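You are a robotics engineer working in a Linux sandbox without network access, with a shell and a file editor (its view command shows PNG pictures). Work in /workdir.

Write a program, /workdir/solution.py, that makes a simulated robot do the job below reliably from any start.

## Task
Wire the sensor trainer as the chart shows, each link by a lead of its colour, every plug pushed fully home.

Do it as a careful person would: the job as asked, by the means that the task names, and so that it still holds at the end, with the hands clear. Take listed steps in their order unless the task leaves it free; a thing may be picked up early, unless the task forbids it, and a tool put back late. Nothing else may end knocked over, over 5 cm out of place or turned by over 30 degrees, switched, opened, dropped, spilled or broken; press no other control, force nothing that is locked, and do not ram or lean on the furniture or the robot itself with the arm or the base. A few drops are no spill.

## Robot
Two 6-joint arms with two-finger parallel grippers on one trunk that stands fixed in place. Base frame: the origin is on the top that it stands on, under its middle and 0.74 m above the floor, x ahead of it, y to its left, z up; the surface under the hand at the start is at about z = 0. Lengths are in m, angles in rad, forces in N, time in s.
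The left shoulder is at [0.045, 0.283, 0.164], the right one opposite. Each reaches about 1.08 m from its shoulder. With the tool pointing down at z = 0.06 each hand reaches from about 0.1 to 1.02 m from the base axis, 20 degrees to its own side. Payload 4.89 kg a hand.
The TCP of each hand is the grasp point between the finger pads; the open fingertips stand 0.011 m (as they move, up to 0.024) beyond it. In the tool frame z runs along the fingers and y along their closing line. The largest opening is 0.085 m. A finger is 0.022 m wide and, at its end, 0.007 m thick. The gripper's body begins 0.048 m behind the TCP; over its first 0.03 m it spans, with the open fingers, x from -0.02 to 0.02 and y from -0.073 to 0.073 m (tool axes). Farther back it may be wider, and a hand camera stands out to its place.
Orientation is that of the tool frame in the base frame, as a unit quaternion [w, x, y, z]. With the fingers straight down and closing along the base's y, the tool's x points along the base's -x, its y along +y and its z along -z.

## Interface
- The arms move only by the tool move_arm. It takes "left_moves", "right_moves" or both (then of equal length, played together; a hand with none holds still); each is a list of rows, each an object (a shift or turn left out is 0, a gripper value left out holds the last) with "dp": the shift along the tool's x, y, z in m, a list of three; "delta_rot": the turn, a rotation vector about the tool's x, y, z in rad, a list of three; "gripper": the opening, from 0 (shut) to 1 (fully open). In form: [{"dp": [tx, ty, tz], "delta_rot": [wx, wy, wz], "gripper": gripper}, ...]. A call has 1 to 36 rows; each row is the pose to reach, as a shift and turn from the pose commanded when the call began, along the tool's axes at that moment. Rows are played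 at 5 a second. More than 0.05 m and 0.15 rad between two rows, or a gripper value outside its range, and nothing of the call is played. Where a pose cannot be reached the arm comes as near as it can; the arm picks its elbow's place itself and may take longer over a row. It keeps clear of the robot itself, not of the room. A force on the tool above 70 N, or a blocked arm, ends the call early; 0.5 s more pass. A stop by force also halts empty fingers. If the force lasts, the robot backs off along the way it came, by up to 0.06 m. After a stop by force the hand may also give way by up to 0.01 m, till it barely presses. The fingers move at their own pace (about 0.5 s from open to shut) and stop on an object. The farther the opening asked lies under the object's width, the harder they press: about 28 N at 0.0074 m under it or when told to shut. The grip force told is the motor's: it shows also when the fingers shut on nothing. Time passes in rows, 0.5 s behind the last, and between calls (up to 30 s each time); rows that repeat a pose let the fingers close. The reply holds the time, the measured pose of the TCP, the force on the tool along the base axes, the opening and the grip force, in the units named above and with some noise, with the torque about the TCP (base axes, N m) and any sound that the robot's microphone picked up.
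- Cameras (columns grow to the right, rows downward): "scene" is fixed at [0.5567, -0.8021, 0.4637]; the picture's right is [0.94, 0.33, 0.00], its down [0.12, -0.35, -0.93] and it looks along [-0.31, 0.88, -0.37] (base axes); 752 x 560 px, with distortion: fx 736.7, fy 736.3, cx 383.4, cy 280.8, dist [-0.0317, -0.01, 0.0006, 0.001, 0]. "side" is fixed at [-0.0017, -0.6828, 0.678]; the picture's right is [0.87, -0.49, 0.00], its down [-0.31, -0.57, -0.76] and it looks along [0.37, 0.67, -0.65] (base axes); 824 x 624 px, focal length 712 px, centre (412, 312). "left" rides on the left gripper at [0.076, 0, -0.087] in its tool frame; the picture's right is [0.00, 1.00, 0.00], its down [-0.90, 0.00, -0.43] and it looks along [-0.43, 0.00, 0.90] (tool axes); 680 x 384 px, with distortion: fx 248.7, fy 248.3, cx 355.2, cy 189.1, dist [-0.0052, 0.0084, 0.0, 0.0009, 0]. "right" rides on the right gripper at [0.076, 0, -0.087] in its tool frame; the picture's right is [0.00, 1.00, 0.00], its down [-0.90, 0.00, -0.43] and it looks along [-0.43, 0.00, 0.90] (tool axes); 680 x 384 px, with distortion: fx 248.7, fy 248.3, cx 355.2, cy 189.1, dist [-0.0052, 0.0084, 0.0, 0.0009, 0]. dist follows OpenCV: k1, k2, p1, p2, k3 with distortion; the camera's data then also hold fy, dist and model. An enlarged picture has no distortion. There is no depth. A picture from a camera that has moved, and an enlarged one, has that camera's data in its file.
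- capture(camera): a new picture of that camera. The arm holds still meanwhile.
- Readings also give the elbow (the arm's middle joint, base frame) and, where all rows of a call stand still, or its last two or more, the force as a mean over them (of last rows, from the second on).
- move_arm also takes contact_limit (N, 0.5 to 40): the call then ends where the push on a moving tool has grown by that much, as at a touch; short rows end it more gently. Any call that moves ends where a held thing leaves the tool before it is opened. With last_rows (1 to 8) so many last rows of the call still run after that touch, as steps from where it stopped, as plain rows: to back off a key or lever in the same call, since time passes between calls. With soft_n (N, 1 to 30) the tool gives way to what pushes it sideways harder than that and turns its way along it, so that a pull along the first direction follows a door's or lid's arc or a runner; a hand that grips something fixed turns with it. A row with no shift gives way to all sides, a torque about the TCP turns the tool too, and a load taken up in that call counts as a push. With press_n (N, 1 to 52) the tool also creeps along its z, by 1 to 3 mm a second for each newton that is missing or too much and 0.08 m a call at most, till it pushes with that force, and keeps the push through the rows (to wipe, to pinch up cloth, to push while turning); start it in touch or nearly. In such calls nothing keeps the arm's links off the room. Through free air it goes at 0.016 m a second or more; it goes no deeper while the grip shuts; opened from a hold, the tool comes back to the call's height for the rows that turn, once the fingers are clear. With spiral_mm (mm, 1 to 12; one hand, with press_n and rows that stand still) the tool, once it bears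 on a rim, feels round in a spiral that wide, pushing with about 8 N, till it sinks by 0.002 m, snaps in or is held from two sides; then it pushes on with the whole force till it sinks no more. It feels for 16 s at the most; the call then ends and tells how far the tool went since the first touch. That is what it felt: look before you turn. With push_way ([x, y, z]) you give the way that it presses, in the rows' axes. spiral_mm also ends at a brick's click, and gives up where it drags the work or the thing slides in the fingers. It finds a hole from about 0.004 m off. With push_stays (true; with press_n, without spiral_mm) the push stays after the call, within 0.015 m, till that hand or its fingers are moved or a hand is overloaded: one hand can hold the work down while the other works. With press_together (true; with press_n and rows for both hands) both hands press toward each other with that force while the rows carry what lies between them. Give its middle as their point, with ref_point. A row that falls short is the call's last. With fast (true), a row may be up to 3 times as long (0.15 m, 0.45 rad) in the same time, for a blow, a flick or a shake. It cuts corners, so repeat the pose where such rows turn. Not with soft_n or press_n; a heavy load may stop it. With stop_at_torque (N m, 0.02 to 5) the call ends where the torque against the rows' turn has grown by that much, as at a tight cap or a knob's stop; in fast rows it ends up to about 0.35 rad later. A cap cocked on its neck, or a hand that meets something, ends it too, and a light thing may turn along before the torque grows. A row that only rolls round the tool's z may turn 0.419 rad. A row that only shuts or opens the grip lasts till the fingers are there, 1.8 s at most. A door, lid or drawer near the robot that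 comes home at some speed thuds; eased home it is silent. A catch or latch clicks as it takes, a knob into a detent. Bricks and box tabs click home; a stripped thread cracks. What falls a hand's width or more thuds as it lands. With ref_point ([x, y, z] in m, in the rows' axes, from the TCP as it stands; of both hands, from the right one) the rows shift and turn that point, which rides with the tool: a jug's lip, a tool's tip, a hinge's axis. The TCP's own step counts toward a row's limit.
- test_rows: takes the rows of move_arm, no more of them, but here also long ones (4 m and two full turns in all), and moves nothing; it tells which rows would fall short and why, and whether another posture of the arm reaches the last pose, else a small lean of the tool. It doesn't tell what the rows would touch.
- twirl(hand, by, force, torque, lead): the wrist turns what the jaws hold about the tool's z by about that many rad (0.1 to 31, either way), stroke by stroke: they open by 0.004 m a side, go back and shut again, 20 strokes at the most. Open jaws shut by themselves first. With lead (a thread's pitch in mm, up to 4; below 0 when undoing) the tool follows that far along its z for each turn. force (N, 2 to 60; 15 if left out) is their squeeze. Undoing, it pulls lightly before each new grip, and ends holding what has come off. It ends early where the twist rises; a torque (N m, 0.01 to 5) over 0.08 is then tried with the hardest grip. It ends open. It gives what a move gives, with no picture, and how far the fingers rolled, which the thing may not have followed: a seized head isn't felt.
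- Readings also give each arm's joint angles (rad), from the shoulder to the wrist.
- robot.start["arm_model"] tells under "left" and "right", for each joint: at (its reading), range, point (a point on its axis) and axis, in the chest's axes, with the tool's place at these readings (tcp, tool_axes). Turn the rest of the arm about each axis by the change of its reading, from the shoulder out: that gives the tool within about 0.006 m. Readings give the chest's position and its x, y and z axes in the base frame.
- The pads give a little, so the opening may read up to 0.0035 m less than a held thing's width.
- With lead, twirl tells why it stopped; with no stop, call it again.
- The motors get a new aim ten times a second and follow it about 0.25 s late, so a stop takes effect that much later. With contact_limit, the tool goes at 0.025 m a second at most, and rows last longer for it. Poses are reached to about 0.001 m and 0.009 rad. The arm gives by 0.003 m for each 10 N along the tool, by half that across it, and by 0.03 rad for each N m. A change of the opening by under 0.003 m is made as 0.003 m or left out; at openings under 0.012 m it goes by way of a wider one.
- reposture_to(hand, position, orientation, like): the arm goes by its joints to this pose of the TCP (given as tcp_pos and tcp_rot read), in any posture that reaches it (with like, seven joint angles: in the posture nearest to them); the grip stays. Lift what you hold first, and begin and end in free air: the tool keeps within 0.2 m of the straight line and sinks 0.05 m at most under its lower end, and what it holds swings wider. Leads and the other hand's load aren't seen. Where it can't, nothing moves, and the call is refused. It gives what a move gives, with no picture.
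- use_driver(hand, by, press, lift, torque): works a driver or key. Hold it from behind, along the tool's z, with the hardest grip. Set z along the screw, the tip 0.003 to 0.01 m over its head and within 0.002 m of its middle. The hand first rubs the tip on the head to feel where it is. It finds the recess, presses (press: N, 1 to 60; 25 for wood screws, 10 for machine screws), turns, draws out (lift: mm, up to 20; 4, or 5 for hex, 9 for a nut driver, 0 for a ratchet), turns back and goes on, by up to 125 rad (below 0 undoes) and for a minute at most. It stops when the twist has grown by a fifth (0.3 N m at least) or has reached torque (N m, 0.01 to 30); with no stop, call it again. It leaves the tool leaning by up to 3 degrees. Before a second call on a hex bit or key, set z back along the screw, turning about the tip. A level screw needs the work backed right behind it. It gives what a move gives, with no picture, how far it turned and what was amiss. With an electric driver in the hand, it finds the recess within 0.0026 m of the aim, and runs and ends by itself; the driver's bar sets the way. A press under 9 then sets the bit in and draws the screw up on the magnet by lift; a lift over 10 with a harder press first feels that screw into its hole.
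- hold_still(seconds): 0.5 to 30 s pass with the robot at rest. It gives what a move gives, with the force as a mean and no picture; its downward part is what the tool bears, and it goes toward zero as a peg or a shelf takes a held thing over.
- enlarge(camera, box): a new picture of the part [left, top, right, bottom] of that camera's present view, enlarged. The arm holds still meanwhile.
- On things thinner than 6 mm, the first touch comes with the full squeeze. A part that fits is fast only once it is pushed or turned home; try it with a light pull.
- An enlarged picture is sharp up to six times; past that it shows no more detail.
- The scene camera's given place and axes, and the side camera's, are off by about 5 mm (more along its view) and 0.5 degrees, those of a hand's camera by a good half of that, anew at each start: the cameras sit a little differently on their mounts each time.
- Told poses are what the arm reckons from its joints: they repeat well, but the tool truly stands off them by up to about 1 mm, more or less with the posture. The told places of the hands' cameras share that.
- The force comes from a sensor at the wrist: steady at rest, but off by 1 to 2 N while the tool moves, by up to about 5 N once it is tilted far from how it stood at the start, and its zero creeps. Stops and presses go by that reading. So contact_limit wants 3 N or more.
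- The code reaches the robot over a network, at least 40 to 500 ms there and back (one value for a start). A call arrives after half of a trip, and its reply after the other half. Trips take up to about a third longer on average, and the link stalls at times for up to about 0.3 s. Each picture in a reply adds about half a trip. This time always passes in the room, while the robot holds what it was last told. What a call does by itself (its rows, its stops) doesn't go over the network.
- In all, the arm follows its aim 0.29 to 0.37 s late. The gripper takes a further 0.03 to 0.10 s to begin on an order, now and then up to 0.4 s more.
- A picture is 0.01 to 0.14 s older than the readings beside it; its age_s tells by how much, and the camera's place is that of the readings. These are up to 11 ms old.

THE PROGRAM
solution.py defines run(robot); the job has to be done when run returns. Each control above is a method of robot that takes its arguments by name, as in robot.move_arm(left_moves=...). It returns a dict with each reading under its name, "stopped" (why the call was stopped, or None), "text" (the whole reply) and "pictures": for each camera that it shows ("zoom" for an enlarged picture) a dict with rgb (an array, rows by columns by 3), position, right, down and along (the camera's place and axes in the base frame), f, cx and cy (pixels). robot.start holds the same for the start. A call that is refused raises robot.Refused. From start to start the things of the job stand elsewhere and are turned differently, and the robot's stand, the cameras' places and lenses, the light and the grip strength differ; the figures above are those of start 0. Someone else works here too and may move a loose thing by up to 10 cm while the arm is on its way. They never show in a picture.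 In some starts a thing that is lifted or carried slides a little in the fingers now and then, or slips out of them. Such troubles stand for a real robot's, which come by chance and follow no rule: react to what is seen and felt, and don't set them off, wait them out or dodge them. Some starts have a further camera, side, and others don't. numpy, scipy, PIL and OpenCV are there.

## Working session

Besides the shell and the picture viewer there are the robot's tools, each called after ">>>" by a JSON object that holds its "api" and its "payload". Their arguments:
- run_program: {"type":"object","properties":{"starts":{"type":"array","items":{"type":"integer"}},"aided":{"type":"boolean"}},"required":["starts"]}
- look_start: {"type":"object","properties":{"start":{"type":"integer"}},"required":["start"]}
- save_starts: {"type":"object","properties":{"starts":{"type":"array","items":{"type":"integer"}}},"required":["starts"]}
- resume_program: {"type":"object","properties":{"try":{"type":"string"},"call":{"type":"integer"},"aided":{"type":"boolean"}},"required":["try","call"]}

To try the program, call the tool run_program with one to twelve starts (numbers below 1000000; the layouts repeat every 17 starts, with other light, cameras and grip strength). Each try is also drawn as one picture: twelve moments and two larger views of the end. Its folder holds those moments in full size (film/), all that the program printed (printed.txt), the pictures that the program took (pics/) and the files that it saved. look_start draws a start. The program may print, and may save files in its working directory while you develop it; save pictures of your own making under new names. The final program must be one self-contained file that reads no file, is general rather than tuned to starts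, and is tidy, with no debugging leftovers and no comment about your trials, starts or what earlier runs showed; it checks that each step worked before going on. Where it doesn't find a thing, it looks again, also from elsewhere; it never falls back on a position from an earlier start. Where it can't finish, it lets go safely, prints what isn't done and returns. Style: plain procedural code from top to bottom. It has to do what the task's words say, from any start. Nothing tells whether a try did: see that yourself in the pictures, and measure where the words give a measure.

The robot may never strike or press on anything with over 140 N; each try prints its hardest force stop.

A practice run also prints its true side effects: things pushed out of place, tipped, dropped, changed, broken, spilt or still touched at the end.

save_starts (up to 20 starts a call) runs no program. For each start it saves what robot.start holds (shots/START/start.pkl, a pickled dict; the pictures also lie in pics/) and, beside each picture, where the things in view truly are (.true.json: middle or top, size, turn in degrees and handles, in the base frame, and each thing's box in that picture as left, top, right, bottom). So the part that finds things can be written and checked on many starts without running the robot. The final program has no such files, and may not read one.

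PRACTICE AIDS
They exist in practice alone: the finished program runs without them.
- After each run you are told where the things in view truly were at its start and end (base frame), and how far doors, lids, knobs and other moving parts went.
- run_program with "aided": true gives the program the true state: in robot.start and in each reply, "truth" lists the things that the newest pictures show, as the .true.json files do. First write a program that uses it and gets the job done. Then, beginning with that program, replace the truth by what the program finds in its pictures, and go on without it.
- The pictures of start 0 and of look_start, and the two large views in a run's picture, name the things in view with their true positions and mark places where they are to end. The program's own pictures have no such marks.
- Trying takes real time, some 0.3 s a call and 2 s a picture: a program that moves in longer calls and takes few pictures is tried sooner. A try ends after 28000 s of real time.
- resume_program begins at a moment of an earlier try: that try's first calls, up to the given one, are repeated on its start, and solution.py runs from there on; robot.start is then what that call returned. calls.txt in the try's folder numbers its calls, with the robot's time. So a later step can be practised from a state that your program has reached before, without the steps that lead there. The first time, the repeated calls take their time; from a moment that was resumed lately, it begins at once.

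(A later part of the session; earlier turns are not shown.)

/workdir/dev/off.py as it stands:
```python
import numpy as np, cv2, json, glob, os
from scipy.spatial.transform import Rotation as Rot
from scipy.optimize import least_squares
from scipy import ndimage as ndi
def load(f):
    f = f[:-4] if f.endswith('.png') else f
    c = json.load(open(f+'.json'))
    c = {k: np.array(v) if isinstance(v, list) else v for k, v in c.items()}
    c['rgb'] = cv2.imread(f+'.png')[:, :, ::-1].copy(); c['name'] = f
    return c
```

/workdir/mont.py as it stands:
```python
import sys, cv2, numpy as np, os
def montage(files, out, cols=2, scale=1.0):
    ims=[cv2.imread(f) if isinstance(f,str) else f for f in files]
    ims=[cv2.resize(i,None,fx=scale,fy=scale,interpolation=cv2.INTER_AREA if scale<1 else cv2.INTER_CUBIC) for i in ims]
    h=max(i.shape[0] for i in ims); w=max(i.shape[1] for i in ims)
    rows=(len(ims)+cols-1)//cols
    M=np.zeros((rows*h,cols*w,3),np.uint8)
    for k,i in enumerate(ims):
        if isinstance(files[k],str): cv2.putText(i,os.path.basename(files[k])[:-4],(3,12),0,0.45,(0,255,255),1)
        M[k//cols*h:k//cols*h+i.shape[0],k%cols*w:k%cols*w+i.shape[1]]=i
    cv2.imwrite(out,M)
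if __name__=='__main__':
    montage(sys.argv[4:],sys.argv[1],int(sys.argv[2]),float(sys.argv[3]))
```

```bash
cd /workdir; d=$(ls -d runs/* | tail -1); tail -n +7 $d/printed.txt | sed 's/ T \[[^]]*\]//; s/stop None//; s/ right//; s/w 0.0148//' | cut -c1-460; cd $d/pics; python3 /workdir/mont.py /workdir/tmp/m.png 4 0.55 $(ls *.png | grep -v "000_\|side")
```

```text
===== [0, 0, 0] 0 0
go 16.6 [ 0.4112 -0.0547  0.0922] err [ 0.6 -0.2  0.4] [0.002 0.004 0.001] F [0.0, -0.7, -1.6]  28.1  []
go 18.1 [ 0.411  -0.0547  0.0818] err [ 0.4 -0.2  0. ] [0.002 0.004 0.001] F [-0.1, -0.4, -1.8]  28.2  []
    [0.335, -0.006, 0.014] -102.0 62
    [0.429, -0.055, 0.066] -93.0 1
go 21.6 [ 0.4098 -0.0544  0.0683] err [ -0.8   0.1 -13.5] [ 0.002 -0.023 -0.006] F [-4.3, -4.5, 23.3]  27.5  ['heard: snap']
    [0.335, -0.006, 0.014] -102.0 62
    [0.428, -0.055, 0.054] -94.0 1
go 23.5 [ 0.4099 -0.0545  0.0683] err [ 0.1 -0.1 -2. ] [-0.002  0.004 -0.001] F [-3.4, -4.3, 18.7]  27.7  []
go 25.0 [ 0.41   -0.0545  0.0684] err [ 0.2 -0.1 -3.9] [-0.001  0.009  0.002] F [-3.2, -4.0, 13.5]  28.2  []
go 26.5 [ 0.4102 -0.0545  0.0686] err [ 0.4 -0.1 -5.7] [-0.003  0.013  0.001] F [-2.8, -3.4, 8.7]  27.8  []
go 28.0 [ 0.4102 -0.0545  0.0686] err [ 0.4 -0.1 -7.7] [-0.001  0.013  0.002] F [-0.2, -1.8, 5.3]  28.2  []
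go 29.5 [ 0.4103 -0.0545  0.0687] err [ 0.5 -0.1 -9.6] [-0.002  0.018  0.004] F [0.5, -1.1, 0.8]  27.8  []
go 31.0 [ 0.4106 -0.0545  0.0687] err [  0.8  -0.1 -11.6] [-0.     0.024  0.006] F [0.0, 0.0, -4.8]  27.9  []
go 32.6 [ 0.4109 -0.0547  0.0802] err [  1.1  -0.3 -10.1] [-0.     0.022  0.006] F [0.4, -0.2, -1.5]  27.9  ['heard: pop']
===== [0, 0, 0] 0 1
go 33.7 [ 0.4118 -0.0544  0.0816] err [  1.2   0.1 -10.2] [0.002 0.024 0.005] F [0.8, -0.5, -1.9]  28.0  []
go 35.2 [ 0.4115 -0.0549  0.0749] err [ 0.9 -0.4 -6.9] [0.001 0.018 0.003] F [-1.7, -1.0, 6.4]  28.0  []
    [0.335, -0.006, 0.014] -102.0 62
    [0.429, -0.055, 0.059] -94.0 3
go 44.6 [ 0.407  -0.0552  0.0733] err [-3.6 -0.7 -8.5] [ 0.032 -0.002 -0.035] F [0.2, -0.5, 0.0]  27.3 stop stopped in row 4 (right hand): it sank and bears again, or is held from two sides; the commanded pose is now the measured one ['the right tool went since the first touch: [-0.0044, -0.0005, -0.0015]', 'stopped in row 4 (right hand): it sank and bears again, or is held from two sides; the commanded pose is now the measured one']
    [0.337, -0.008, 0.013] -94.0 65
    [0.426, -0.055, 0.059] -93.0 7
go 46.5 [ 0.4073 -0.0552  0.0738] err [ 0.3  0.  -1.5] [0.001 0.011 0.003] F [-0.9, 0.5, -7.0]  27.7  []
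go 48.0 [ 0.4071 -0.0552  0.0776] err [0.1 0.  0.3] [0.    0.003 0.   ] F [-0.8, -1.3, 0.6]  27.8  []
go 49.5 [ 0.4069 -0.0553  0.0792] err [-0.1 -0.1 -0.1] [0.    0.003 0.   ] F [-0.2, -0.2, -1.3]  27.8  []
go 51.0 [ 0.4069 -0.0554  0.0811] err [-0.1 -0.2 -0.2] [0.    0.003 0.   ] F [-0.2, -0.7, -1.8]  27.7  []
go 52.5 [ 0.4071 -0.0553  0.0832] err [ 0.1 -0.1 -0.1] [0.    0.003 0.   ] F [0.5, -0.2, -2.0]  27.4  []
go 54.0 [ 0.4068 -0.0553  0.085 ] err [-0.2 -0.1 -0.3] [0.    0.003 0.   ] F [0.2, -0.4, -2.1]  27.8  []
go 55.5 [ 0.4069 -0.0554  0.0953] err [-0.1 -0.2 -0. ] [0.    0.003 0.   ] F [-0.3, 0.1, -1.8]  27.1  []
===== [0.0015, 0, 0] 0 0
go 56.7 [ 0.4123 -0.0546  0.0916] err [ 0.2 -0.1 -0.2] [0.002 0.004 0.005] F [-0.2, 0.1, -1.4]  27.8  []
go 58.2 [ 0.4122 -0.0546  0.0814] err [ 0.1 -0.1 -0.4] [0.002 0.004 0.005] F [0.3, 0.3, -1.1]  27.5  []
    [0.337, -0.007, 0.014] -99.0 62
    [0.431, -0.054, 0.067] -91.0 6
go 61.7 [ 0.4116 -0.0543  0.0783] err [-0.5  0.2 -3.5] [ 0.004 -0.023 -0.005] F [-0.9, -4.0, 23.5]  28.2  []
    [0.337, -0.007, 0.014] -99.0 62
    [0.43, -0.054, 0.064] -92.0 7
go 63.5 [ 0.4116 -0.0542  0.0783] err [ 0.   0.1 -2. ] [0.001 0.003 0.003] F [-0.5, -3.6, 21.0]  28.1  []
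go 65.0 [ 0.4118 -0.0542  0.0784] err [ 0.2  0.1 -3.9] [-0.002  0.009  0.004] F [-0.2, -3.2, 16.2]  27.9  []
go 66.5 [ 0.4119 -0.0541  0.0785] err [ 0.3  0.2 -5.8] [0.    0.013 0.004] F [0.0, -2.4, 10.9]  28.4  []
go 68.0 [ 0.4121 -0.0541  0.0786] err [ 0.5  0.2 -7.7] [-0.002  0.018  0.006] F [0.4, -1.5, 6.3]  27.8  []
go 69.6 [ 0.4122 -0.0541  0.0788] err [ 0.6  0.2 -9.5] [-0.002  0.022  0.006] F [0.7, -0.6, 1.3]  27.6  []
go 71.1 [ 0.4119 -0.0543  0.0796] err [  0.3   0.  -10.7] [-0.002  0.027  0.006] F [0.0, -0.6, -1.1]  27.7  []
go 72.6 [ 0.4122 -0.0541  0.0901] err [  0.6   0.2 -10.2] [-0.002  0.027  0.006] F [0.1, -0.3, -1.9]  27.5  []
===== [0.003, 0, 0] 0 1
go 73.7 [ 0.4136 -0.055   0.0814] err [ -0.   -0.5 -10.4] [-0.007  0.027  0.012] F [0.5, -0.9, -0.9]  27.9  []
go 75.2 [ 0.4138 -0.055   0.079 ] err [ 0.2 -0.5 -2.8] [-0.     0.01   0.006] F [-1.2, -2.2, 18.8]  28.3  []
    [0.337, -0.007, 0.014] -99.0 62
    [0.432, -0.055, 0.065] -91.0 5
go 89.3 [ 0.4087 -0.0551  0.0675] err [ -4.9  -0.6 -14.3] [ 0.021  0.038 -0.019] F [1.5, 0.3, 1.3]  27.7 stop stopped in row 4 (right hand): it sank and bears again, or is held from two sides; the commanded pose is now the measured one ['the right tool went since the first touch: [-0.0048, -0.0001, -0.0113]', 'heard: snap', 'stopped in row 4 (right hand): it sank and bears again, or is held from two sides; the commanded pose is now the measured one']
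    [0.338, -0.009, 0.014] -95.0 62
    [0.427, -0.055, 0.054] -87.0 3
go 91.2 [ 0.4089 -0.0551  0.0676] err [ 0.2  0.  -1.9] [0.002 0.004 0.001] F [0.5, 0.4, -7.4]  27.7  []
go 92.7 [ 0.409  -0.055   0.0696] err [ 0.3  0.1 -1.9] [ 0.001  0.006 -0.002] F [-1.5, 0.1, -10.5]  28.3  []
go 94.2 [ 0.409  -0.0553  0.0742] err [ 0.3 -0.2  0.7] [ 0.003  0.002 -0.003] F [-1.8, -1.7, -4.9]  28.1  []
go 95.7 [ 0.4089 -0.0551  0.0768] err [0.2 0.  1.3] [ 0.001 -0.002 -0.002] F [-0.3, -0.7, -0.1]  28.3  ['heard: pop']
go 97.2 [ 0.4089 -0.0551  0.0774] err [ 0.2  0.  -0.1] [ 0.001 -0.002 -0.002] F [1.0, 0.1, -1.6]  27.7  []
go 98.7 [ 0.4088 -0.0551  0.08  ] err [0.1 0.  0.5] [ 0.001 -0.002 -0.002] F [0.6, 0.3, -1.0]  27.6  []
go 100.2 [ 0.4086 -0.0553  0.0898] err [-0.1 -0.2  0.3] [ 0.001 -0.002 -0.002] F [0.0, 0.3, -1.7]  28.4  []
===== [-0.003, 0.002, 0] 0 1
go 101.3 [ 0.4075 -0.0528  0.0923] err [-0.1 -0.3  0.5] [ 0.003  0.001 -0.001] F [-0.1, -0.8, -0.8]  27.8  []
go 102.8 [ 0.4075 -0.0526  0.0816] err [-0.1 -0.1 -0.2] [ 0.003  0.001 -0.003] F [0.5, -0.6, -1.1]  28.1  []
    [0.338, -0.008, 0.014] -97.0 61
    [0.426, -0.053, 0.069] -86.0 4
go 108.8 [ 0.4067 -0.0547  0.0707] err [ -0.9  -2.2 -11.1] [-0.003 -0.054 -0.003] F [1.1, 0.1, 0.5]  27.8 stop stopped in row 4 (right hand): it sank and bears again, or is held from two sides; the commanded pose is now the measured one ['the right tool went since the first touch: [-0.0006, -0.002, -0.0068]', 'stopped in row 4 (right hand): it sank and bears again, or is held from two sides; the commanded pose is now the measured one']
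    [0.339, -0.008, 0.013] -95.0 64
    [0.426, -0.055, 0.059] -86.0 6
go 110.7 [ 0.407  -0.0547  0.0717] err [ 0.3  0.  -1. ] [-0.001  0.009  0.002] F [-0.2, 0.1, -6.3]  27.7  []
go 112.2 [ 0.4067 -0.0548  0.0754] err [ 0.  -0.1  0.7] [-0.003  0.004  0.001] F [-0.2, 0.5, -0.7]  28.1  []
go 113.7 [ 0.4067 -0.0547  0.0765] err [ 0.   0.  -0.2] [-0.003  0.007  0.001] F [0.1, -0.3, -1.8]  28.2  []
go 115.2 [ 0.4067 -0.0547  0.0786] err [ 0.   0.  -0.1] [-0.003  0.007  0.001] F [0.4, 0.0, -1.6]  27.9  []
go 116.8 [ 0.4065 -0.0545  0.0803] err [-0.2  0.2 -0.4] [-0.001  0.007  0.002] F [0.9, -0.5, -1.6]  27.5  []
go 118.3 [ 0.4067 -0.0547  0.0823] err [ 0.   0.  -0.4] [-0.003  0.007  0.001] F [0.7, -0.1, -1.1]  27.4  []
go 119.8 [ 0.4068 -0.0547  0.0926] err [ 0.1  0.  -0.1] [-0.003  0.007  0.001] F [0.4, -0.4, -2.0]  27.5  []
===== [0, 0, 0] 0.15 1
go 121.1 [ 0.4165 -0.0541  0.094 ] err [ 0.   0.4 -0. ] [-0.001  0.007 -0.003] F [-0.7, 0.6, -1.4]  28.0  []
go 122.8 [ 0.4166 -0.0541  0.0837] err [ 0.1  0.4 -0.3] [-0.001  0.005 -0.003] F [0.6, 0.0, -0.8]  27.2  []
    [0.338, -0.008, 0.014] -96.0 61
    [0.433, -0.054, 0.068] -86.0 6
go 132.0 [ 0.411  -0.0541  0.0682] err [ -5.5   0.4 -15.8] [-0.003 -0.038 -0.03 ] F [1.1, -0.7, 0.0]  27.9 stop stopped in row 4 (right hand): it sank and bears again, or is held from two sides; the commanded pose is now the measured one ['the right tool went since the first touch: [-0.0055, -0.0002, -0.0122]', 'heard: snap', 'stopped in row 4 (right hand): it sank and bears again, or is held from two sides; the commanded pose is now the measured one']
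    [0.338, -0.008, 0.014] -96.0 61
    [0.428, -0.055, 0.054] -87.0 1
go 134.0 [ 0.4112 -0.0542  0.0684] err [ 0.2 -0.1 -1.8] [ 0.     0.006 -0.   ] F [-0.6, -0.7, -8.2]  27.5  []
go 135.5 [ 0.4112 -0.0543  0.0699] err [ 0.2 -0.2 -2.3] [0.002 0.006 0.001] F [-1.9, 0.1, -11.1]  27.7  []
go 137.0 [ 0.4114 -0.0542  0.072 ] err [ 0.4 -0.1 -2.2] [0.002 0.006 0.001] F [-1.9, 0.4, -9.4]  27.6  []
go 138.5 [ 0.4111 -0.0543  0.0773] err [ 0.1 -0.2  1.1] [ 0.002 -0.003  0.001] F [-0.3, -0.7, 1.2]  28.0  ['heard: pop']
go 140.0 [ 0.4111 -0.0541  0.078 ] err [ 0.1  0.  -0.2] [ 0.002 -0.     0.001] F [0.0, -0.4, -1.8]  27.6  []
go 141.6 [ 0.4102 -0.0547  0.08  ] err [-0.8 -0.6 -0.2] [ 0.002 -0.     0.001] F [-0.2, -0.4, -1.3]  27.8  []
go 143.1 [ 0.4104 -0.0548  0.09  ] err [-0.6 -0.7 -0.2] [ 0.002 -0.     0.001] F [0.1, -0.4, -1.6]  27.5  []
===== [0, 0, 0] -0.15 1
go 144.7 [ 0.4048 -0.0551  0.0882] err [-0.4 -0.6 -0.5] [ 0.003  0.003 -0.001] F [0.1, -0.4, -2.0]  28.0  []
go 146.2 [ 0.4048 -0.0549  0.0785] err [-0.4 -0.4 -0.2] [ 0.003  0.001 -0.001] F [0.4, -0.6, -1.3]  27.5  []
    [0.339, -0.008, 0.014] -98.0 62
    [0.425, -0.055, 0.069] -85.0 14
go 156.3 [ 0.3991 -0.0558  0.0663] err [ -6.1  -1.3 -12.4] [ 0.009 -0.159  0.018] F [-0.3, -0.7, 1.2]  27.9 stop stopped in row 4 (right hand): it sank and bears again, or is held from two sides; the commanded pose is now the measured one ['the right tool went since the first touch: [-0.0053, -0.0007, -0.0064]', 'stopped in row 4 (right hand): it sank and bears again, or is held from two sides; the commanded pose is now the measured one']
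    [0.339, -0.008, 0.013] -98.0 63
    [0.421, -0.055, 0.06] -84.0 21
go 158.2 [ 0.3988 -0.0556  0.0676] err [-0.3  0.2 -0.7] [0.002 0.002 0.001] F [-0.4, -0.7, -1.0]  27.8  []
go 159.7 [ 0.3997 -0.0555  0.0699] err [ 0.6  0.3 -0.4] [0.002 0.002 0.001] F [0.4, -1.1, -2.3]  27.7  []
go 161.2 [ 0.3998 -0.0554  0.0718] err [ 0.7  0.4 -0.5] [0.002 0.002 0.001] F [0.5, -0.8, -1.5]  28.2  []
go 162.7 [ 0.3998 -0.0553  0.0736] err [ 0.7  0.5 -0.7] [0.002 0.002 0.001] F [0.0, -1.8, -1.6]  27.9  []
go 164.2 [ 0.3996 -0.0555  0.0754] err [ 0.5  0.3 -0.9] [0.002 0.002 0.001] F [0.4, -1.2, -2.2]  28.2  []
go 165.7 [ 0.3997 -0.0555  0.0775] err [ 0.6  0.3 -0.8] [0.002 0.002 0.001] F [-0.2, -0.7, -1.9]  28.4  []
go 167.2 [ 0.4    -0.0556  0.0878] err [ 0.9  0.2 -0.5] [0.002 0.002 0.001] F [-0.3, -0.8, -1.8]  27.8  []
```

```bash
cd /workdir/dev; cat > t.py <<'EOF'
from off import *
import pickle
LAY=np.array([[0,228],[0,170],[0,112],[0,45],[0,0],[0,-45],[0,-112],[0,-170],[0,-228],[56,45],[56,0],[56,-45]])/1000
def project(c, P):
    A = np.stack([c['right'], c['down'], c['along']], 1)
    q = (np.asarray(P) - c['position']) @ A
    x = q[...,0]/q[...,2]; y = q[...,1]/q[...,2]
    if 'dist' in c:
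        k1,k2,p1,p2,k3 = c['dist']; r2 = x*x+y*y; s = 1+r2*(k1+r2*(k2+r2*k3))
        x, y = x*s+2*p1*x*y+p2*(r2+2*x*x), y*s+p1*(r2+2*y*y)+2*p2*x*y
    return np.stack([c['cx']+c['f']*x, c['cy']+c.get('fy',c['f'])*y], -1) - 0.5
def find(c):
    res=0.0015
    xs=np.arange(0.2,0.75,res); ys=np.arange(-0.6,0.6,res)
    G=np.stack([*np.meshgrid(xs,ys,indexing='ij'),np.full((len(xs),len(ys)),0.042)],-1)
    uv=project(c,G).astype(np.float32)
    im=cv2.remap(c['rgb'].min(2).astype(np.float32),uv[...,0],uv[...,1],cv2.INTER_LINEAR)
    k=np.arange(-9,10)*res; r=np.hypot(*np.meshgrid(k,k))
    T=np.exp(-((r-0.0089)/0.002)**2).astype(np.float32)
    m=np.pad(cv2.matchTemplate(im+np.random.rand(*im.shape).astype(np.float32),T,cv2.TM_CCOEFF_NORMED),9)
    m=cv2.dilate(np.clip(m,0,1)**2,np.ones((3,3)))
    best=(0,)
    for yaw in np.radians(np.arange(-30,30,0.4)):
        o=np.round(LAY@np.array([[np.cos(yaw),np.sin(yaw)],[-np.sin(yaw),np.cos(yaw)]])/res).astype(int)
        s=sum(np.roll(m,(-a,-b),(0,1)) for a,b in o)
        if s.max()>best[0]:
            i,j=np.unravel_index(s.argmax(),s.shape); best=(s.max(),xs[i],ys[j],np.degrees(yaw))
    return np.round(best,3)
for i in range(20):
    s=pickle.load(open(f'../shots/{i}/start.pkl','rb'))
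    print(i,[find(s['pictures'][k]).tolist() for k in ('side','scene')], [s['pictures'][k].get('model') for k in ('left','right')], s['pictures']['left']['cx'])
def ray(c,u,v):
    d=c['along']+c['right']*(u-c['cx'])/c['f']+c['down']*(v-c['cy'])/c['f']; return c['position'], d/np.linalg.norm(d)
def tri(rs):
    A=sum(np.eye(3)-np.outer(d,d) for p,d in rs); b=sum((np.eye(3)-np.outer(d,d))@p for p,d in rs); return np.linalg.solve(A,b).round(3)
R=load('../start0/pics/000_right'); L=load('../start0/pics/000_left'); Sd=load('../start0/pics/000_side'); Sc=load('../start0/pics/000_scene')
print('chart top right',tri([ray(R,380,289),ray(Sd,759,196)]),'bottom right',tri([ray(R,370,97),ray(Sd,618,400)]),'top left',tri([ray(L,281,325),ray(Sd,535,71)]),'bottom left',tri([ray(L,307,133),ray(R,632,96)]))
A=load('../runs/005_start0/pics/019_right')
print('bracket front',tri([ray(Sc,248,272),ray(A,386,214)]), 'pole',tri([ray(Sc,120,0),ray(A,311,0)]),tri([ray(Sc,200,268),ray(A,340,200)]))
def hit(c,u,v,z):
    p,d=ray(c,u,v); return (p+d*(z-p[2])/d[2]).round(3)
print('wall',hit(R,300,205,0),'plate',hit(R,332,82,0.008),hit(L,342,123,0.008),hit(Sd,557,479,0.008))
a=load('../runs/003_start0/pics/007_right'); b=load('../runs/003_start0/pics/032_right')
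print('lamp',tri([ray(a,162/.75,183/.75),ray(b,(526-510)/.75,(762-576)/.75)]),'limit',tri([ray(a,365/.75,181/.75),ray(load('../runs/003_start0/pics/028_right'),367/.75,(776-576)/.75)]),'metal',tri([ray(a,469/.75,181/.75),ray(b,(858-510)/.75,(761-576)/.75)]))
print('module corners',hit(a,54/.75,109/.75,.042),hit(a,55/.75,197/.75,.042),hit(a,477/.75,109/.75,.042),hit(a,477/.75,197/.75,.042))
EOF
python3 t.py
```

```text
0 [[8.622, 0.419, -0.062, -0.0], [6.46, 0.428, -0.056, -0.4]] ['radial', 'radial'] 355.2
1 [[8.667, 0.382, 0.043, -0.4], [6.648, 0.374, 0.054, -0.4]] ['radial', 'radial'] 355.2
2 [[8.587, 0.431, -0.002, -0.0], [2.682, 0.422, 0.016, -0.0]] ['radial', 'radial'] 355.2
3 [[8.01, 0.428, -0.003, -0.8], [8.156, 0.415, -0.002, -0.0]] ['radial', 'radial'] 355.2
4 [[7.843, 0.424, 0.048, -0.0], [5.416, 0.428, 0.057, -0.0]] ['radial', 'radial'] 355.2
5 [[7.785, 0.422, -0.006, -0.0], [4.786, 0.434, -0.008, -0.0]] ['radial', 'radial'] 355.2
6 [[6.787, 0.43, -0.014, -0.4], [6.2, 0.43, -0.015, -0.4]] ['radial', 'radial'] 355.2
7 [[9.223, 0.43, -0.005, -0.4], [7.825, 0.427, -0.014, -0.0]] ['radial', 'radial'] 355.2
8 [[7.371, 0.427, 0.093, -0.0], [5.612, 0.43, 0.09, -0.4]] ['radial', 'radial'] 355.2
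9 [[7.854, 0.425, 0.042, -0.4], [7.898, 0.424, 0.042, -0.4]] ['radial', 'radial'] 355.2
10 [[7.768, 0.431, -0.008, -0.0], [9.037, 0.428, 0.007, -0.4]] ['radial', 'radial'] 355.2
11 [[8.039, 0.428, -0.054, -0.4], [9.064, 0.425, -0.069, -0.4]] ['radial', 'radial'] 355.2
12 [[8.624, 0.437, -0.054, -0.4], [8.653, 0.434, -0.053, -0.4]] ['radial', 'radial'] 355.2
13 [[7.691, 0.428, -0.003, -0.4], [5.614, 0.427, -0.008, -0.4]] ['radial', 'radial'] 355.2
14 [[7.928, 0.431, -0.005, -0.4], [2.992, 0.442, -0.026, 1.2]] ['radial', 'radial'] 355.2
15 [[7.469, 0.382, 0.037, -0.0], [5.078, 0.376, 0.042, -0.8]] ['radial', 'radial'] 355.2
16 [[8.333, 0.428, -0.059, 0.4], [6.508, 0.424, -0.068, -0.0]] ['radial', 'radial'] 355.2
17 [[8.735, 0.431, -0.06, -0.4], [4.499, 0.425, -0.038, -0.8]] ['radial', 'radial'] 355.2
18 [[7.196, 0.373, 0.049, -0.0], [7.665, 0.388, 0.051, 0.4]] ['radial', 'radial'] 355.2
19 [[5.175, 0.431, -0.012, -0.4], [8.489, 0.425, -0.014, -0.0]] ['radial', 'radial'] 355.2
chart top right [ 0.686 -0.263  0.258] bottom right [ 0.539 -0.263 -0.007] top left [0.68  0.154 0.26 ] bottom left [0.533 0.151 0.013]
bracket front [0.063 0.036 0.095] pole [-0.105  0.031  0.424] [ 0.024 -0.026  0.122]
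wall [ 0.742 -0.399  0.   ] plate [ 0.516 -0.326  0.008] [0.514 0.212 0.008] [ 0.383 -0.331  0.008]
lamp [ 0.482 -0.164  0.065] limit [0.484 0.055 0.054] metal [0.484 0.172 0.052]
module corners [ 0.402 -0.302  0.042] [ 0.505 -0.302  0.042] [0.402 0.192 0.042] [0.505 0.192 0.042]
```

>>> {"api": "save_starts", "payload": {"starts": [100,1001,20002,300003,999999,54321]}}

```text
shots/100: start.pkl, pics/000_scene.true.json, pics/000_right.true.json, pics/000_left.true.json, pics/000_side.true.json
shots/1001: start.pkl, pics/000_scene.true.json, pics/000_right.true.json, pics/000_left.true.json, pics/000_side.true.json
shots/20002: start.pkl, pics/000_scene.true.json, pics/000_right.true.json, pics/000_left.true.json, pics/000_side.true.json
shots/300003: start.pkl, pics/000_scene.true.json, pics/000_right.true.json, pics/000_left.true.json, pics/000_side.true.json
shots/999999: start.pkl, pics/000_scene.true.json, pics/000_right.true.json, pics/000_left.true.json, pics/000_side.true.json
shots/54321: start.pkl, pics/000_scene.true.json, pics/000_right.true.json, pics/000_left.true.json, pics/000_side.true.json
```

```bash
cd /workdir; python3 -c "
import pickle
for i in [100, 1001, 20002, 300003, 999999, 54321]:
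    s=pickle.load(open(f'shots/{i}/start.pkl','rb')); c=s['pictures']['left']; print(i,i%17,list(s['pictures']),c['f'],c['cx'],c['cy'],c['rgb'].shape,c.get('dist'),s['left_tcp_pos'],s['right_tcp_pos'],s['left_tcp_rot'],c['position'])
"; python3 mont.py tmp/m.png 3 0.62 shots/{100,1001,20002,300003,999999,54321}/pics/000_side.png
```

```text
100 15 ['scene', 'right', 'left', 'side'] 248.7 355.2 189.1 (384, 680, 3) [-0.0052  0.0084  0.      0.0009  0.    ] [0.4891, 0.275, 0.2706] [0.5446, -0.1368, 0.3222] [-0.001, -0.001, 1.0, -0.001] [0.4143 0.2751 0.3574]
1001 15 ['scene', 'right', 'left', 'side'] 248.7 355.2 189.1 (384, 680, 3) [-0.0052  0.0084  0.      0.0009  0.    ] [0.5969, 0.2785, 0.2577] [0.5467, -0.1227, 0.2667] [0.0, 0.0, 1.0, 0.0] [0.5219 0.2786 0.3447]
20002 10 ['scene', 'right', 'left', 'side'] 248.7 355.2 189.1 (384, 680, 3) [-0.0052  0.0084  0.      0.0009  0.    ] [0.5467, 0.2372, 0.3583] [0.5122, -0.2308, 0.3505] [0.001, -0.001, 1.0, 0.0] [0.4696 0.2379 0.4448]
300003 4 ['scene', 'right', 'left', 'side'] 248.7 355.2 189.1 (384, 680, 3) [-0.0052  0.0084  0.      0.0009  0.    ] [0.4965, 0.331, 0.3343] [0.5495, -0.116, 0.3009] [0.0, -0.001, 1.0, 0.0] [0.4213 0.3321 0.421 ]
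999999 8 ['scene', 'right', 'left', 'side'] 248.7 355.2 189.1 (384, 680, 3) [-0.0052  0.0084  0.      0.0009  0.    ] [0.4341, 0.4426, 0.3289] [0.474, -0.0271, 0.2887] [0.001, 0.0, 1.0, 0.001] [0.3566 0.4427 0.4157]
54321 6 ['scene', 'right', 'left', 'side'] 248.7 355.2 189.1 (384, 680, 3) [-0.0052  0.0084  0.      0.0009  0.    ] [0.6122, 0.2403, 0.3421] [0.5863, -0.181, 0.3037] [0.0, 0.0, 1.0, 0.0] [0.5364 0.2386 0.4291]
```

View /workdir/tmp/m.png

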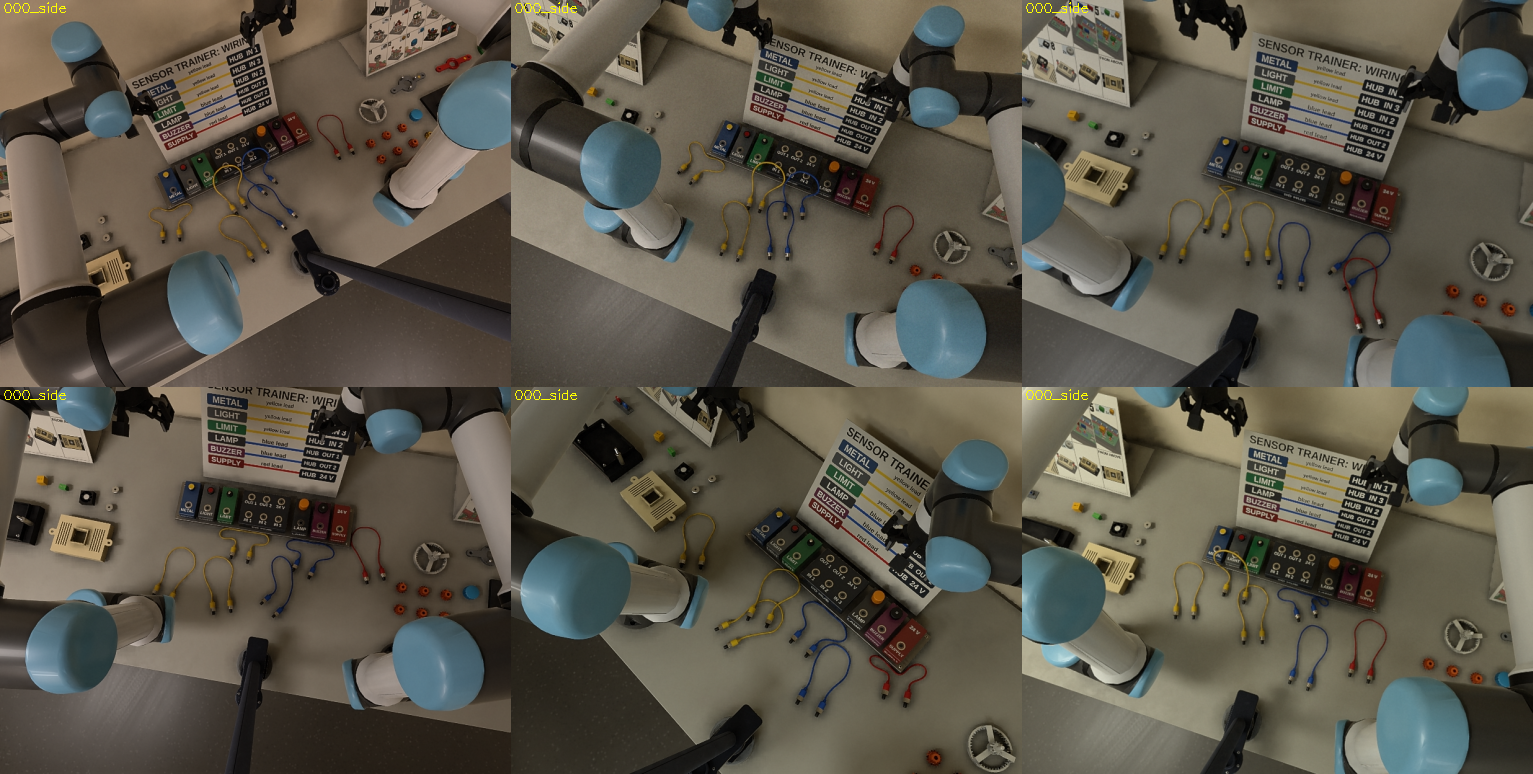

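```bash
mkdir -p /workdir/src; cd /workdir/src; cat > p0_head.py <<'EOF'
"""Wires the sensor trainer as its chart shows.

The hand cameras are calibrated on the trainer's sockets. The leads are then found and
traced in 3-D, and each plug is gripped at a slant, turned upright and pushed home.
"""
import itertools

import cv2
import numpy as np
from scipy import ndimage
from scipy.optimize import least_squares, linear_sum_assignment
from scipy.spatial.transform import Rotation

X, Y, Z = np.eye(3)
SIDE = {"left": 1.0, "right": -1.0}
DOWN = np.diag([-1.0, 1.0, -1.0])
FULL_OPEN = 0.085

# The trainer, in its own frame: the origin is on the table under the hub's socket IN 2.
DECK = 0.0418
SOCKETS = {
    "METAL": (0.0, 0.228), "LIGHT": (0.0, 0.170), "LIMIT": (0.0, 0.112),
    "LAMP": (0.0, -0.112), "BUZZER": (0.0, -0.170), "SUPPLY": (0.0, -0.228),
    "IN 1": (0.0, 0.045), "IN 2": (0.0, 0.0), "IN 3": (0.0, -0.045),
    "OUT 1": (0.056, 0.045), "OUT 2": (0.056, 0.0), "24 V": (0.056, -0.045),
}
SOCKET_POINTS = np.array([(x, y, DECK) for x, y in SOCKETS.values()])
RING_INNER, RING_OUTER = 0.0073, 0.0104

# A plug, measured from its tip: black nose, metal collar, coloured body and boot.
NOSE_END, COLLAR_END, BODY_END, PLUG_END = 0.010, 0.020, 0.037, 0.045
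NOSE_RADIUS, BODY_RADIUS, CABLE_RADIUS = 0.004, 0.0075, 0.002
COLOURS = ("red", "blue", "yellow")


class Trouble(Exception):
    """A step did not work out."""


EOF
cat > p1_cam.py <<'EOF'
# ---------------------------------------------------------------- geometry and cameras

def unit(v):
    v = np.asarray(v, float)
    return v / (np.linalg.norm(v, axis=-1, keepdims=True) + 1e-12)


def length(v):
    return np.linalg.norm(v, axis=-1)


def turn(vector):
    return Rotation.from_rotvec(vector).as_matrix()


def turn_vector(matrix):
    return Rotation.from_matrix(matrix).as_rotvec()


def normals(axis):
    """Two unit vectors square to each other and to the axis (or to each of many)."""
    first = unit(np.cross(axis, np.where(np.abs(axis[..., 2:]) < 0.9, Z, X)))
    return first, np.cross(axis, first)


def as_view(picture, fix=np.zeros(6)):
    """A picture with its camera, moved by the correction found for its mount."""
    axes = turn(turn_vector(np.column_stack([picture[k] for k in ("right", "down", "along")])))
    return {"rgb": picture["rgb"],
            "eye": np.asarray(picture["position"]) + axes @ fix[:3],
            "axes": axes @ turn(fix[3:]),
            "f": np.array([picture["f"], picture.get("fy", picture["f"])]),
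            "centre": np.array([picture["cx"], picture["cy"]]) - 0.5,
            "dist": picture.get("dist")}


def project(view, points):
    local = (points - view["eye"]) @ view["axes"]
    depth = np.maximum(local[..., 2], 1e-3)
    x, y = np.clip(local[..., 0] / depth, -3, 3), np.clip(local[..., 1] / depth, -3, 3)
    if view["dist"] is not None:
        k1, k2, p1, p2, k3 = view["dist"]
        r2 = x * x + y * y
        gain = 1 + r2 * (k1 + r2 * (k2 + r2 * k3))
        x, y = (x * gain + 2 * p1 * x * y + p2 * (r2 + 2 * x * x),
                y * gain + 2 * p2 * x * y + p1 * (r2 + 2 * y * y))
    return np.stack([x, y], -1) * view["f"] + view["centre"]


def sample(image, pixels, outside=0.0):
    """The image's values at an array of pixel positions of any shape."""
    flat = pixels.reshape(-1, 2).astype(np.float32)
    count = len(flat)
    flat = np.pad(flat, ((0, 1024 - count % 1024), (0, 0))).reshape(-1, 1024, 2)
    values = cv2.remap(image, flat, None, cv2.INTER_LINEAR, borderValue=(outside,) * 4)
    channels = image.shape[2:]
    return values.reshape((-1,) + channels)[:count].reshape(pixels.shape[:-1] + channels)


def level_grid(xs, ys, z):
    return np.stack(np.broadcast_arrays(xs[:, None], ys[None, :], z), -1)


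EOF
cat > p2_move.py <<'EOF'
# ---------------------------------------------------------------- moving and looking

def tool_pose(job, hand):
    w, x, y, z = job["reading"][hand + "_tcp_rot"]
    position = np.array(job["reading"][hand + "_tcp_pos"], float)
    return position, Rotation.from_quat([x, y, z, w]).as_matrix()


def attitude(lean_x, lean_y, heading):
    """The tool's axes: pointing down, turned to a heading, then leaned."""
    return turn([lean_x, lean_y, 0.0]) @ turn(Z * heading) @ DOWN


def attitude_angles(hand, axes):
    """The inverse of attitude, with the heading in the range that this wrist can reach."""
    hinge = np.cross(-Z, axes[:, 2])
    lean = unit(hinge) * np.arctan2(length(hinge), -axes[2, 2])
    level = turn(-lean) @ axes @ DOWN
    middle = -0.7 * SIDE[hand]
    heading = (np.arctan2(level[1, 0], level[0, 0]) - middle + np.pi) % (2 * np.pi)
    return np.array([lean[0], lean[1], heading - np.pi + middle])


def path_rows(job, hand, poses, step, step_turn):
    """Rows that lead from the present pose straight through the given poses."""
    origin, frame = tool_pose(job, hand)
    rows, place, angles = [], origin, attitude_angles(hand, frame)
    for goal, axes in poses:
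        shift, swing = goal - place, attitude_angles(hand, axes) - angles
        count = int(max(length(shift) / step,
                        (length(swing[:2]) + abs(swing[2])) / step_turn)) + 1
        for share in np.arange(1, count + 1) / count:
            rows.append({
                "dp": ((place + share * shift - origin) @ frame).tolist(),
                "delta_rot": turn_vector(frame.T @ attitude(*(angles + share * swing))).tolist()})
        place, angles = goal, angles + swing
    return rows


def play(job, hand, rows, **options):
    job["reading"] = job["robot"].move_arm(**{hand + "_moves": rows}, **options)
    return job["reading"]


def move(job, hand, poses, opening=None, step=0.04, rest=0, **options):
    """Moves through the poses; tells whether that ended without a stop."""
    for index in range(len(poses), 0, -1):
        rows = path_rows(job, hand, poses[:index], step, 0.14)
        if len(rows) + rest <= 36:
            break
    whole = len(rows) + rest <= 36
    rows = (rows + rows[-1:] * rest)[:36]
    if opening is not None:
        rows = [dict(row, gripper=opening / FULL_OPEN) for row in rows]
    if play(job, hand, rows, **options)["stopped"]:
        return False
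    left_over = poses[index if whole else 0:]
    return not left_over or move(job, hand, left_over, opening, step, rest, **options)


def reachable(job, hand, poses):
    rows = path_rows(job, hand, poses, 0.25, 0.7)[:36]
    return "fall short" not in job["robot"].test_rows(**{hand + "_moves": rows})["text"]


def park(job, hand):
    move(job, hand, [(np.array([0.47, 0.36 * SIDE[hand], 0.45]), DOWN)], FULL_OPEN)


def viewing_pose(job, hand, eye, target, heading=0.0, above=0.2):
    """The tool pose that sets the camera at eye, with the target above the picture's middle."""
    along = unit(target - eye)
    right = unit(np.cross(turn(Z * heading) @ (X + 0.3 * Z), along))
    camera = np.column_stack([right, np.cross(along, right), along]) @ turn(-above * X)
    offset, mount = job["mount"][hand]
    axes = camera @ mount.T
    return eye - axes @ offset, axes


def snap(job, hand):
    return job["robot"].capture(camera=hand)["pictures"][hand]


def look(job, hand):
    return as_view(snap(job, hand), job["fix"][hand])


def look_closely(job, hand, target, zoom):
    """An enlarged picture of what lies around the target."""
    position, axes = tool_pose(job, hand)
    offset, mount = job["mount"][hand]
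    fix = job["fix"][hand]
    lens = dict(job["lens"][hand], axes=axes @ mount @ turn(fix[3:]),
                eye=position + axes @ (offset + mount @ fix[:3]))
    size = np.array(lens["rgb"].shape[1::-1])
    half = np.round(size / zoom / 2)
    middle = np.round(np.clip(project(lens, target), half, size - half))
    box = [int(v) for v in np.r_[middle - half, middle + half]]
    return as_view(job["robot"].enlarge(camera=hand, box=box)["pictures"]["zoom"], fix)


EOF
cat > p3_board.py <<'EOF'
# ---------------------------------------------------------------- the trainer

def from_board(board, points):
    """Trainer frame to base frame; board is the trainer's (x, y, z, heading)."""
    return np.asarray(points) @ turn(Z * board[3]).T + board[:3]


def to_board(board, points):
    return (points - board[:3]) @ turn(Z * board[3])


def socket_place(board, name):
    return from_board(board, (*SOCKETS[name], DECK))


def ring_likeness(view, grid, pitch):
    """How much each point of a level grid looks like the middle of a socket's ring."""
    image = sample(view["rgb"].min(2).astype(np.float32), project(view, grid))
    image += np.indices(image.shape).sum(0) % 2
    reach = int(0.013 / pitch)
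    radius = np.hypot(*np.mgrid[-reach:reach + 1, -reach:reach + 1]) * pitch
    ring = np.exp(-((radius - (RING_INNER + RING_OUTER) / 2) / 0.002) ** 2).astype(np.float32)
    return np.pad(cv2.matchTemplate(image, ring, cv2.TM_CCOEFF_NORMED), reach)


def find_board(view):
    """The trainer's rough pose from the pattern of its sockets, or None."""
    pitch = 0.0015
    grid = level_grid(np.arange(0.15, 0.75, pitch), np.arange(-0.6, 0.6, pitch), DECK)
    rings = np.clip(ring_likeness(view, grid, pitch), 0, 1) ** 2
    rings = cv2.GaussianBlur(cv2.dilate(rings, np.ones((5, 5))), (0, 0), 1)
    best, board = 4.0, None
    for heading in np.radians(np.arange(-30, 30.1, 0.5)):
        steps = np.round(SOCKET_POINTS @ turn(Z * heading).T / pitch).astype(int)
        total = sum(np.roll(rings, (-i, -j), (0, 1)) for i, j, _ in steps)
        if total.max() > best:
            best = total.max()
            board = np.r_[grid.reshape(-1, 3)[total.argmax(), :2], 0.0, heading]
    return board


def find_ring(view, guess):
    """The middle of the socket ring near the guess, at the guess's height, or None."""
    pitch = 0.0005
    span = np.arange(-46, 47) * pitch
    grid = level_grid(guess[0] + span, guess[1] + span, guess[2])
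    likeness = ring_likeness(view, grid, pitch)
    if likeness.max() < 0.6:
        return None
    middle = grid.reshape(-1, 3)[likeness.argmax()]
    angles = np.arange(64) * np.pi / 32
    rays = np.column_stack([np.cos(angles), np.sin(angles), np.zeros(64)])
    radii = RING_OUTER + np.arange(-36, 37) * 5e-5
    profiles = sample(view["rgb"].min(2).astype(np.float32),
                      project(view, middle + rays[:, None] * radii[:, None]))
    edge = radii[ndimage.gaussian_filter1d(profiles, 6, order=1).argmin(1)]
    terms = np.column_stack([rays[:, :2], np.ones(64), np.cos(2 * angles), np.sin(2 * angles)])
    weight = np.ones(64)
    for _ in range(6):
        fit = np.linalg.lstsq(terms * weight[:, None], edge * weight, rcond=None)[0]
        weight = 1 / np.hypot(1, (terms @ fit - edge) / 1.5e-4)
    return middle + [fit[0], fit[1], 0.0]


def fit_mount(pictures, board):
    """The camera's mount error and the trainer's pose that best explain the rings seen."""
    guess = np.r_[np.zeros(6), board]
    for _ in range(2):
        seen = []
        for picture in pictures:
            view = as_view(picture, guess[:6])
            rings = [find_ring(view, place) for place in from_board(guess[6:], SOCKET_POINTS)]
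            found = [i for i, ring in enumerate(rings) if ring is not None]
            if len(found) >= 3:
                seen.append((picture, found, project(view, np.array([rings[i] for i in found]))))
        if len(seen) < 4:
            raise Trouble("too few of the trainer's sockets are seen")

        def misfit(state):
            errors = [project(as_view(picture, state[:6]),
                              from_board(state[6:], SOCKET_POINTS[found])) - pixels
                      for picture, found, pixels in seen]
            return np.r_[np.concatenate(errors).ravel(), state[:6] * 30]

        guess = least_squares(misfit, guess, x_scale=1e-3, loss="soft_l1", f_scale=0.25).x
    return guess[:6], guess[6:]


def seek_board(job, hand):
    for x, y in ((0.40, 0.0), (0.36, -0.15), (0.36, 0.12), (0.28, 0.0)):
        eye = np.array([x, -y * SIDE[hand], 0.42])
        move(job, hand, [viewing_pose(job, hand, eye, eye * [1, 1, 0], above=0.0)], FULL_OPEN)
        board = find_board(look(job, hand))
        if board is not None:
            return board
    raise Trouble("the trainer is not found")


def calibrate(job, hand, board):
    """Looks at the sockets from all round and fits this hand's camera and the trainer."""
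    pictures = []
    for eye, heading in (((0.0, 0.0, 0.29), 0.0), ((-0.06, 0.13, 0.27), 0.5),
                         ((-0.20, 0.08, 0.19), 0.0), ((-0.20, -0.08, 0.19), 0.0),
                         ((-0.06, -0.13, 0.27), -0.5), ((-0.09, 0.0, 0.27), -0.9 * SIDE[hand])):
        pose = viewing_pose(job, hand, from_board(board, eye), socket_place(board, "IN 2"),
                            board[3] + heading, above=0.1)
        move(job, hand, [pose], FULL_OPEN, rest=2)
        pictures.append(snap(job, hand))
    job["fix"][hand], job["board"][hand] = fit_mount(pictures, board)


EOF
cat > ../dev/e6.py <<'EOF'
import pickle, time
def run(robot):
    job = {"robot": robot, "reading": robot.start, "lens": {}, "mount": {}, "fix": {}, "board": {}}
    for hand in SIDE:
        lens = job["lens"][hand] = as_view(robot.start["pictures"][hand])
        position, axes = tool_pose(job, hand)
        job["mount"][hand] = ((lens["eye"] - position) @ axes, axes.T @ lens["axes"])
        job["fix"][hand] = np.zeros(6)
    t0 = time.time()
    mv = robot.move_arm
    def logged(**k):
        r = mv(**k)
        extra = [l for l in r['text'].split('\n') if not l.startswith(('left_', 'right_', 'chest', 'time_s')) and 'joints allow' not in l]
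        if extra: print(r['time_s'], r['left_tcp_pos'], r['right_tcp_pos'], extra)
        return r
    robot.move_arm = logged
    park(job, "left")
    board = seek_board(job, "right")
    out = {}
    for hand in ("right", "left"):
        calibrate(job, hand, board)
        board = job["board"][hand]
        print(hand, np.round(job["fix"][hand]*1000, 1), np.round(board*1000, 1))
        y = board[1] + 0.15*SIDE[hand]; views = []
        for ex, ey, ez in ((0.0, 0.0, 0.38), (-0.15, 0.14, 0.34), (-0.24, 0.0, 0.30), (-0.15, -0.14, 0.34)):
            eye = np.array([board[0]+ex, y+ey, ez])
            move(job, hand, [viewing_pose(job, hand, eye, np.array([board[0]-0.14, y, 0]), above=0.12)], rest=1)
            r = robot.capture(camera=hand)
            views.append(as_view(r['pictures'][hand], job['fix'][hand])); views[-1]['truth'] = r.get('truth')
        out[hand] = views
        if hand == 'left':
            ch = []
            mid = from_board(board, [0.18, 0, 0.13])
            move(job, hand, [viewing_pose(job, hand, from_board(board, [-0.13, 0, 0.31]), mid, above=0.25)], rest=1)
            ch.append(look(job, hand))
            out['chart'] = ch
        park(job, hand)
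    out['job'] = {k: v for k, v in job.items() if k not in ('robot', 'reading')}
    pickle.dump(out, open('survey.pkl', 'wb'))
    print('real', time.time()-t0, time.ctime())
EOF
cat p0_head.py p1_cam.py p2_move.py p3_board.py ../dev/e6.py > ../solution.py; df -h /workdir | tail -1
```

```text
/dev/vda        252G  1.6G   80G   2% /
```

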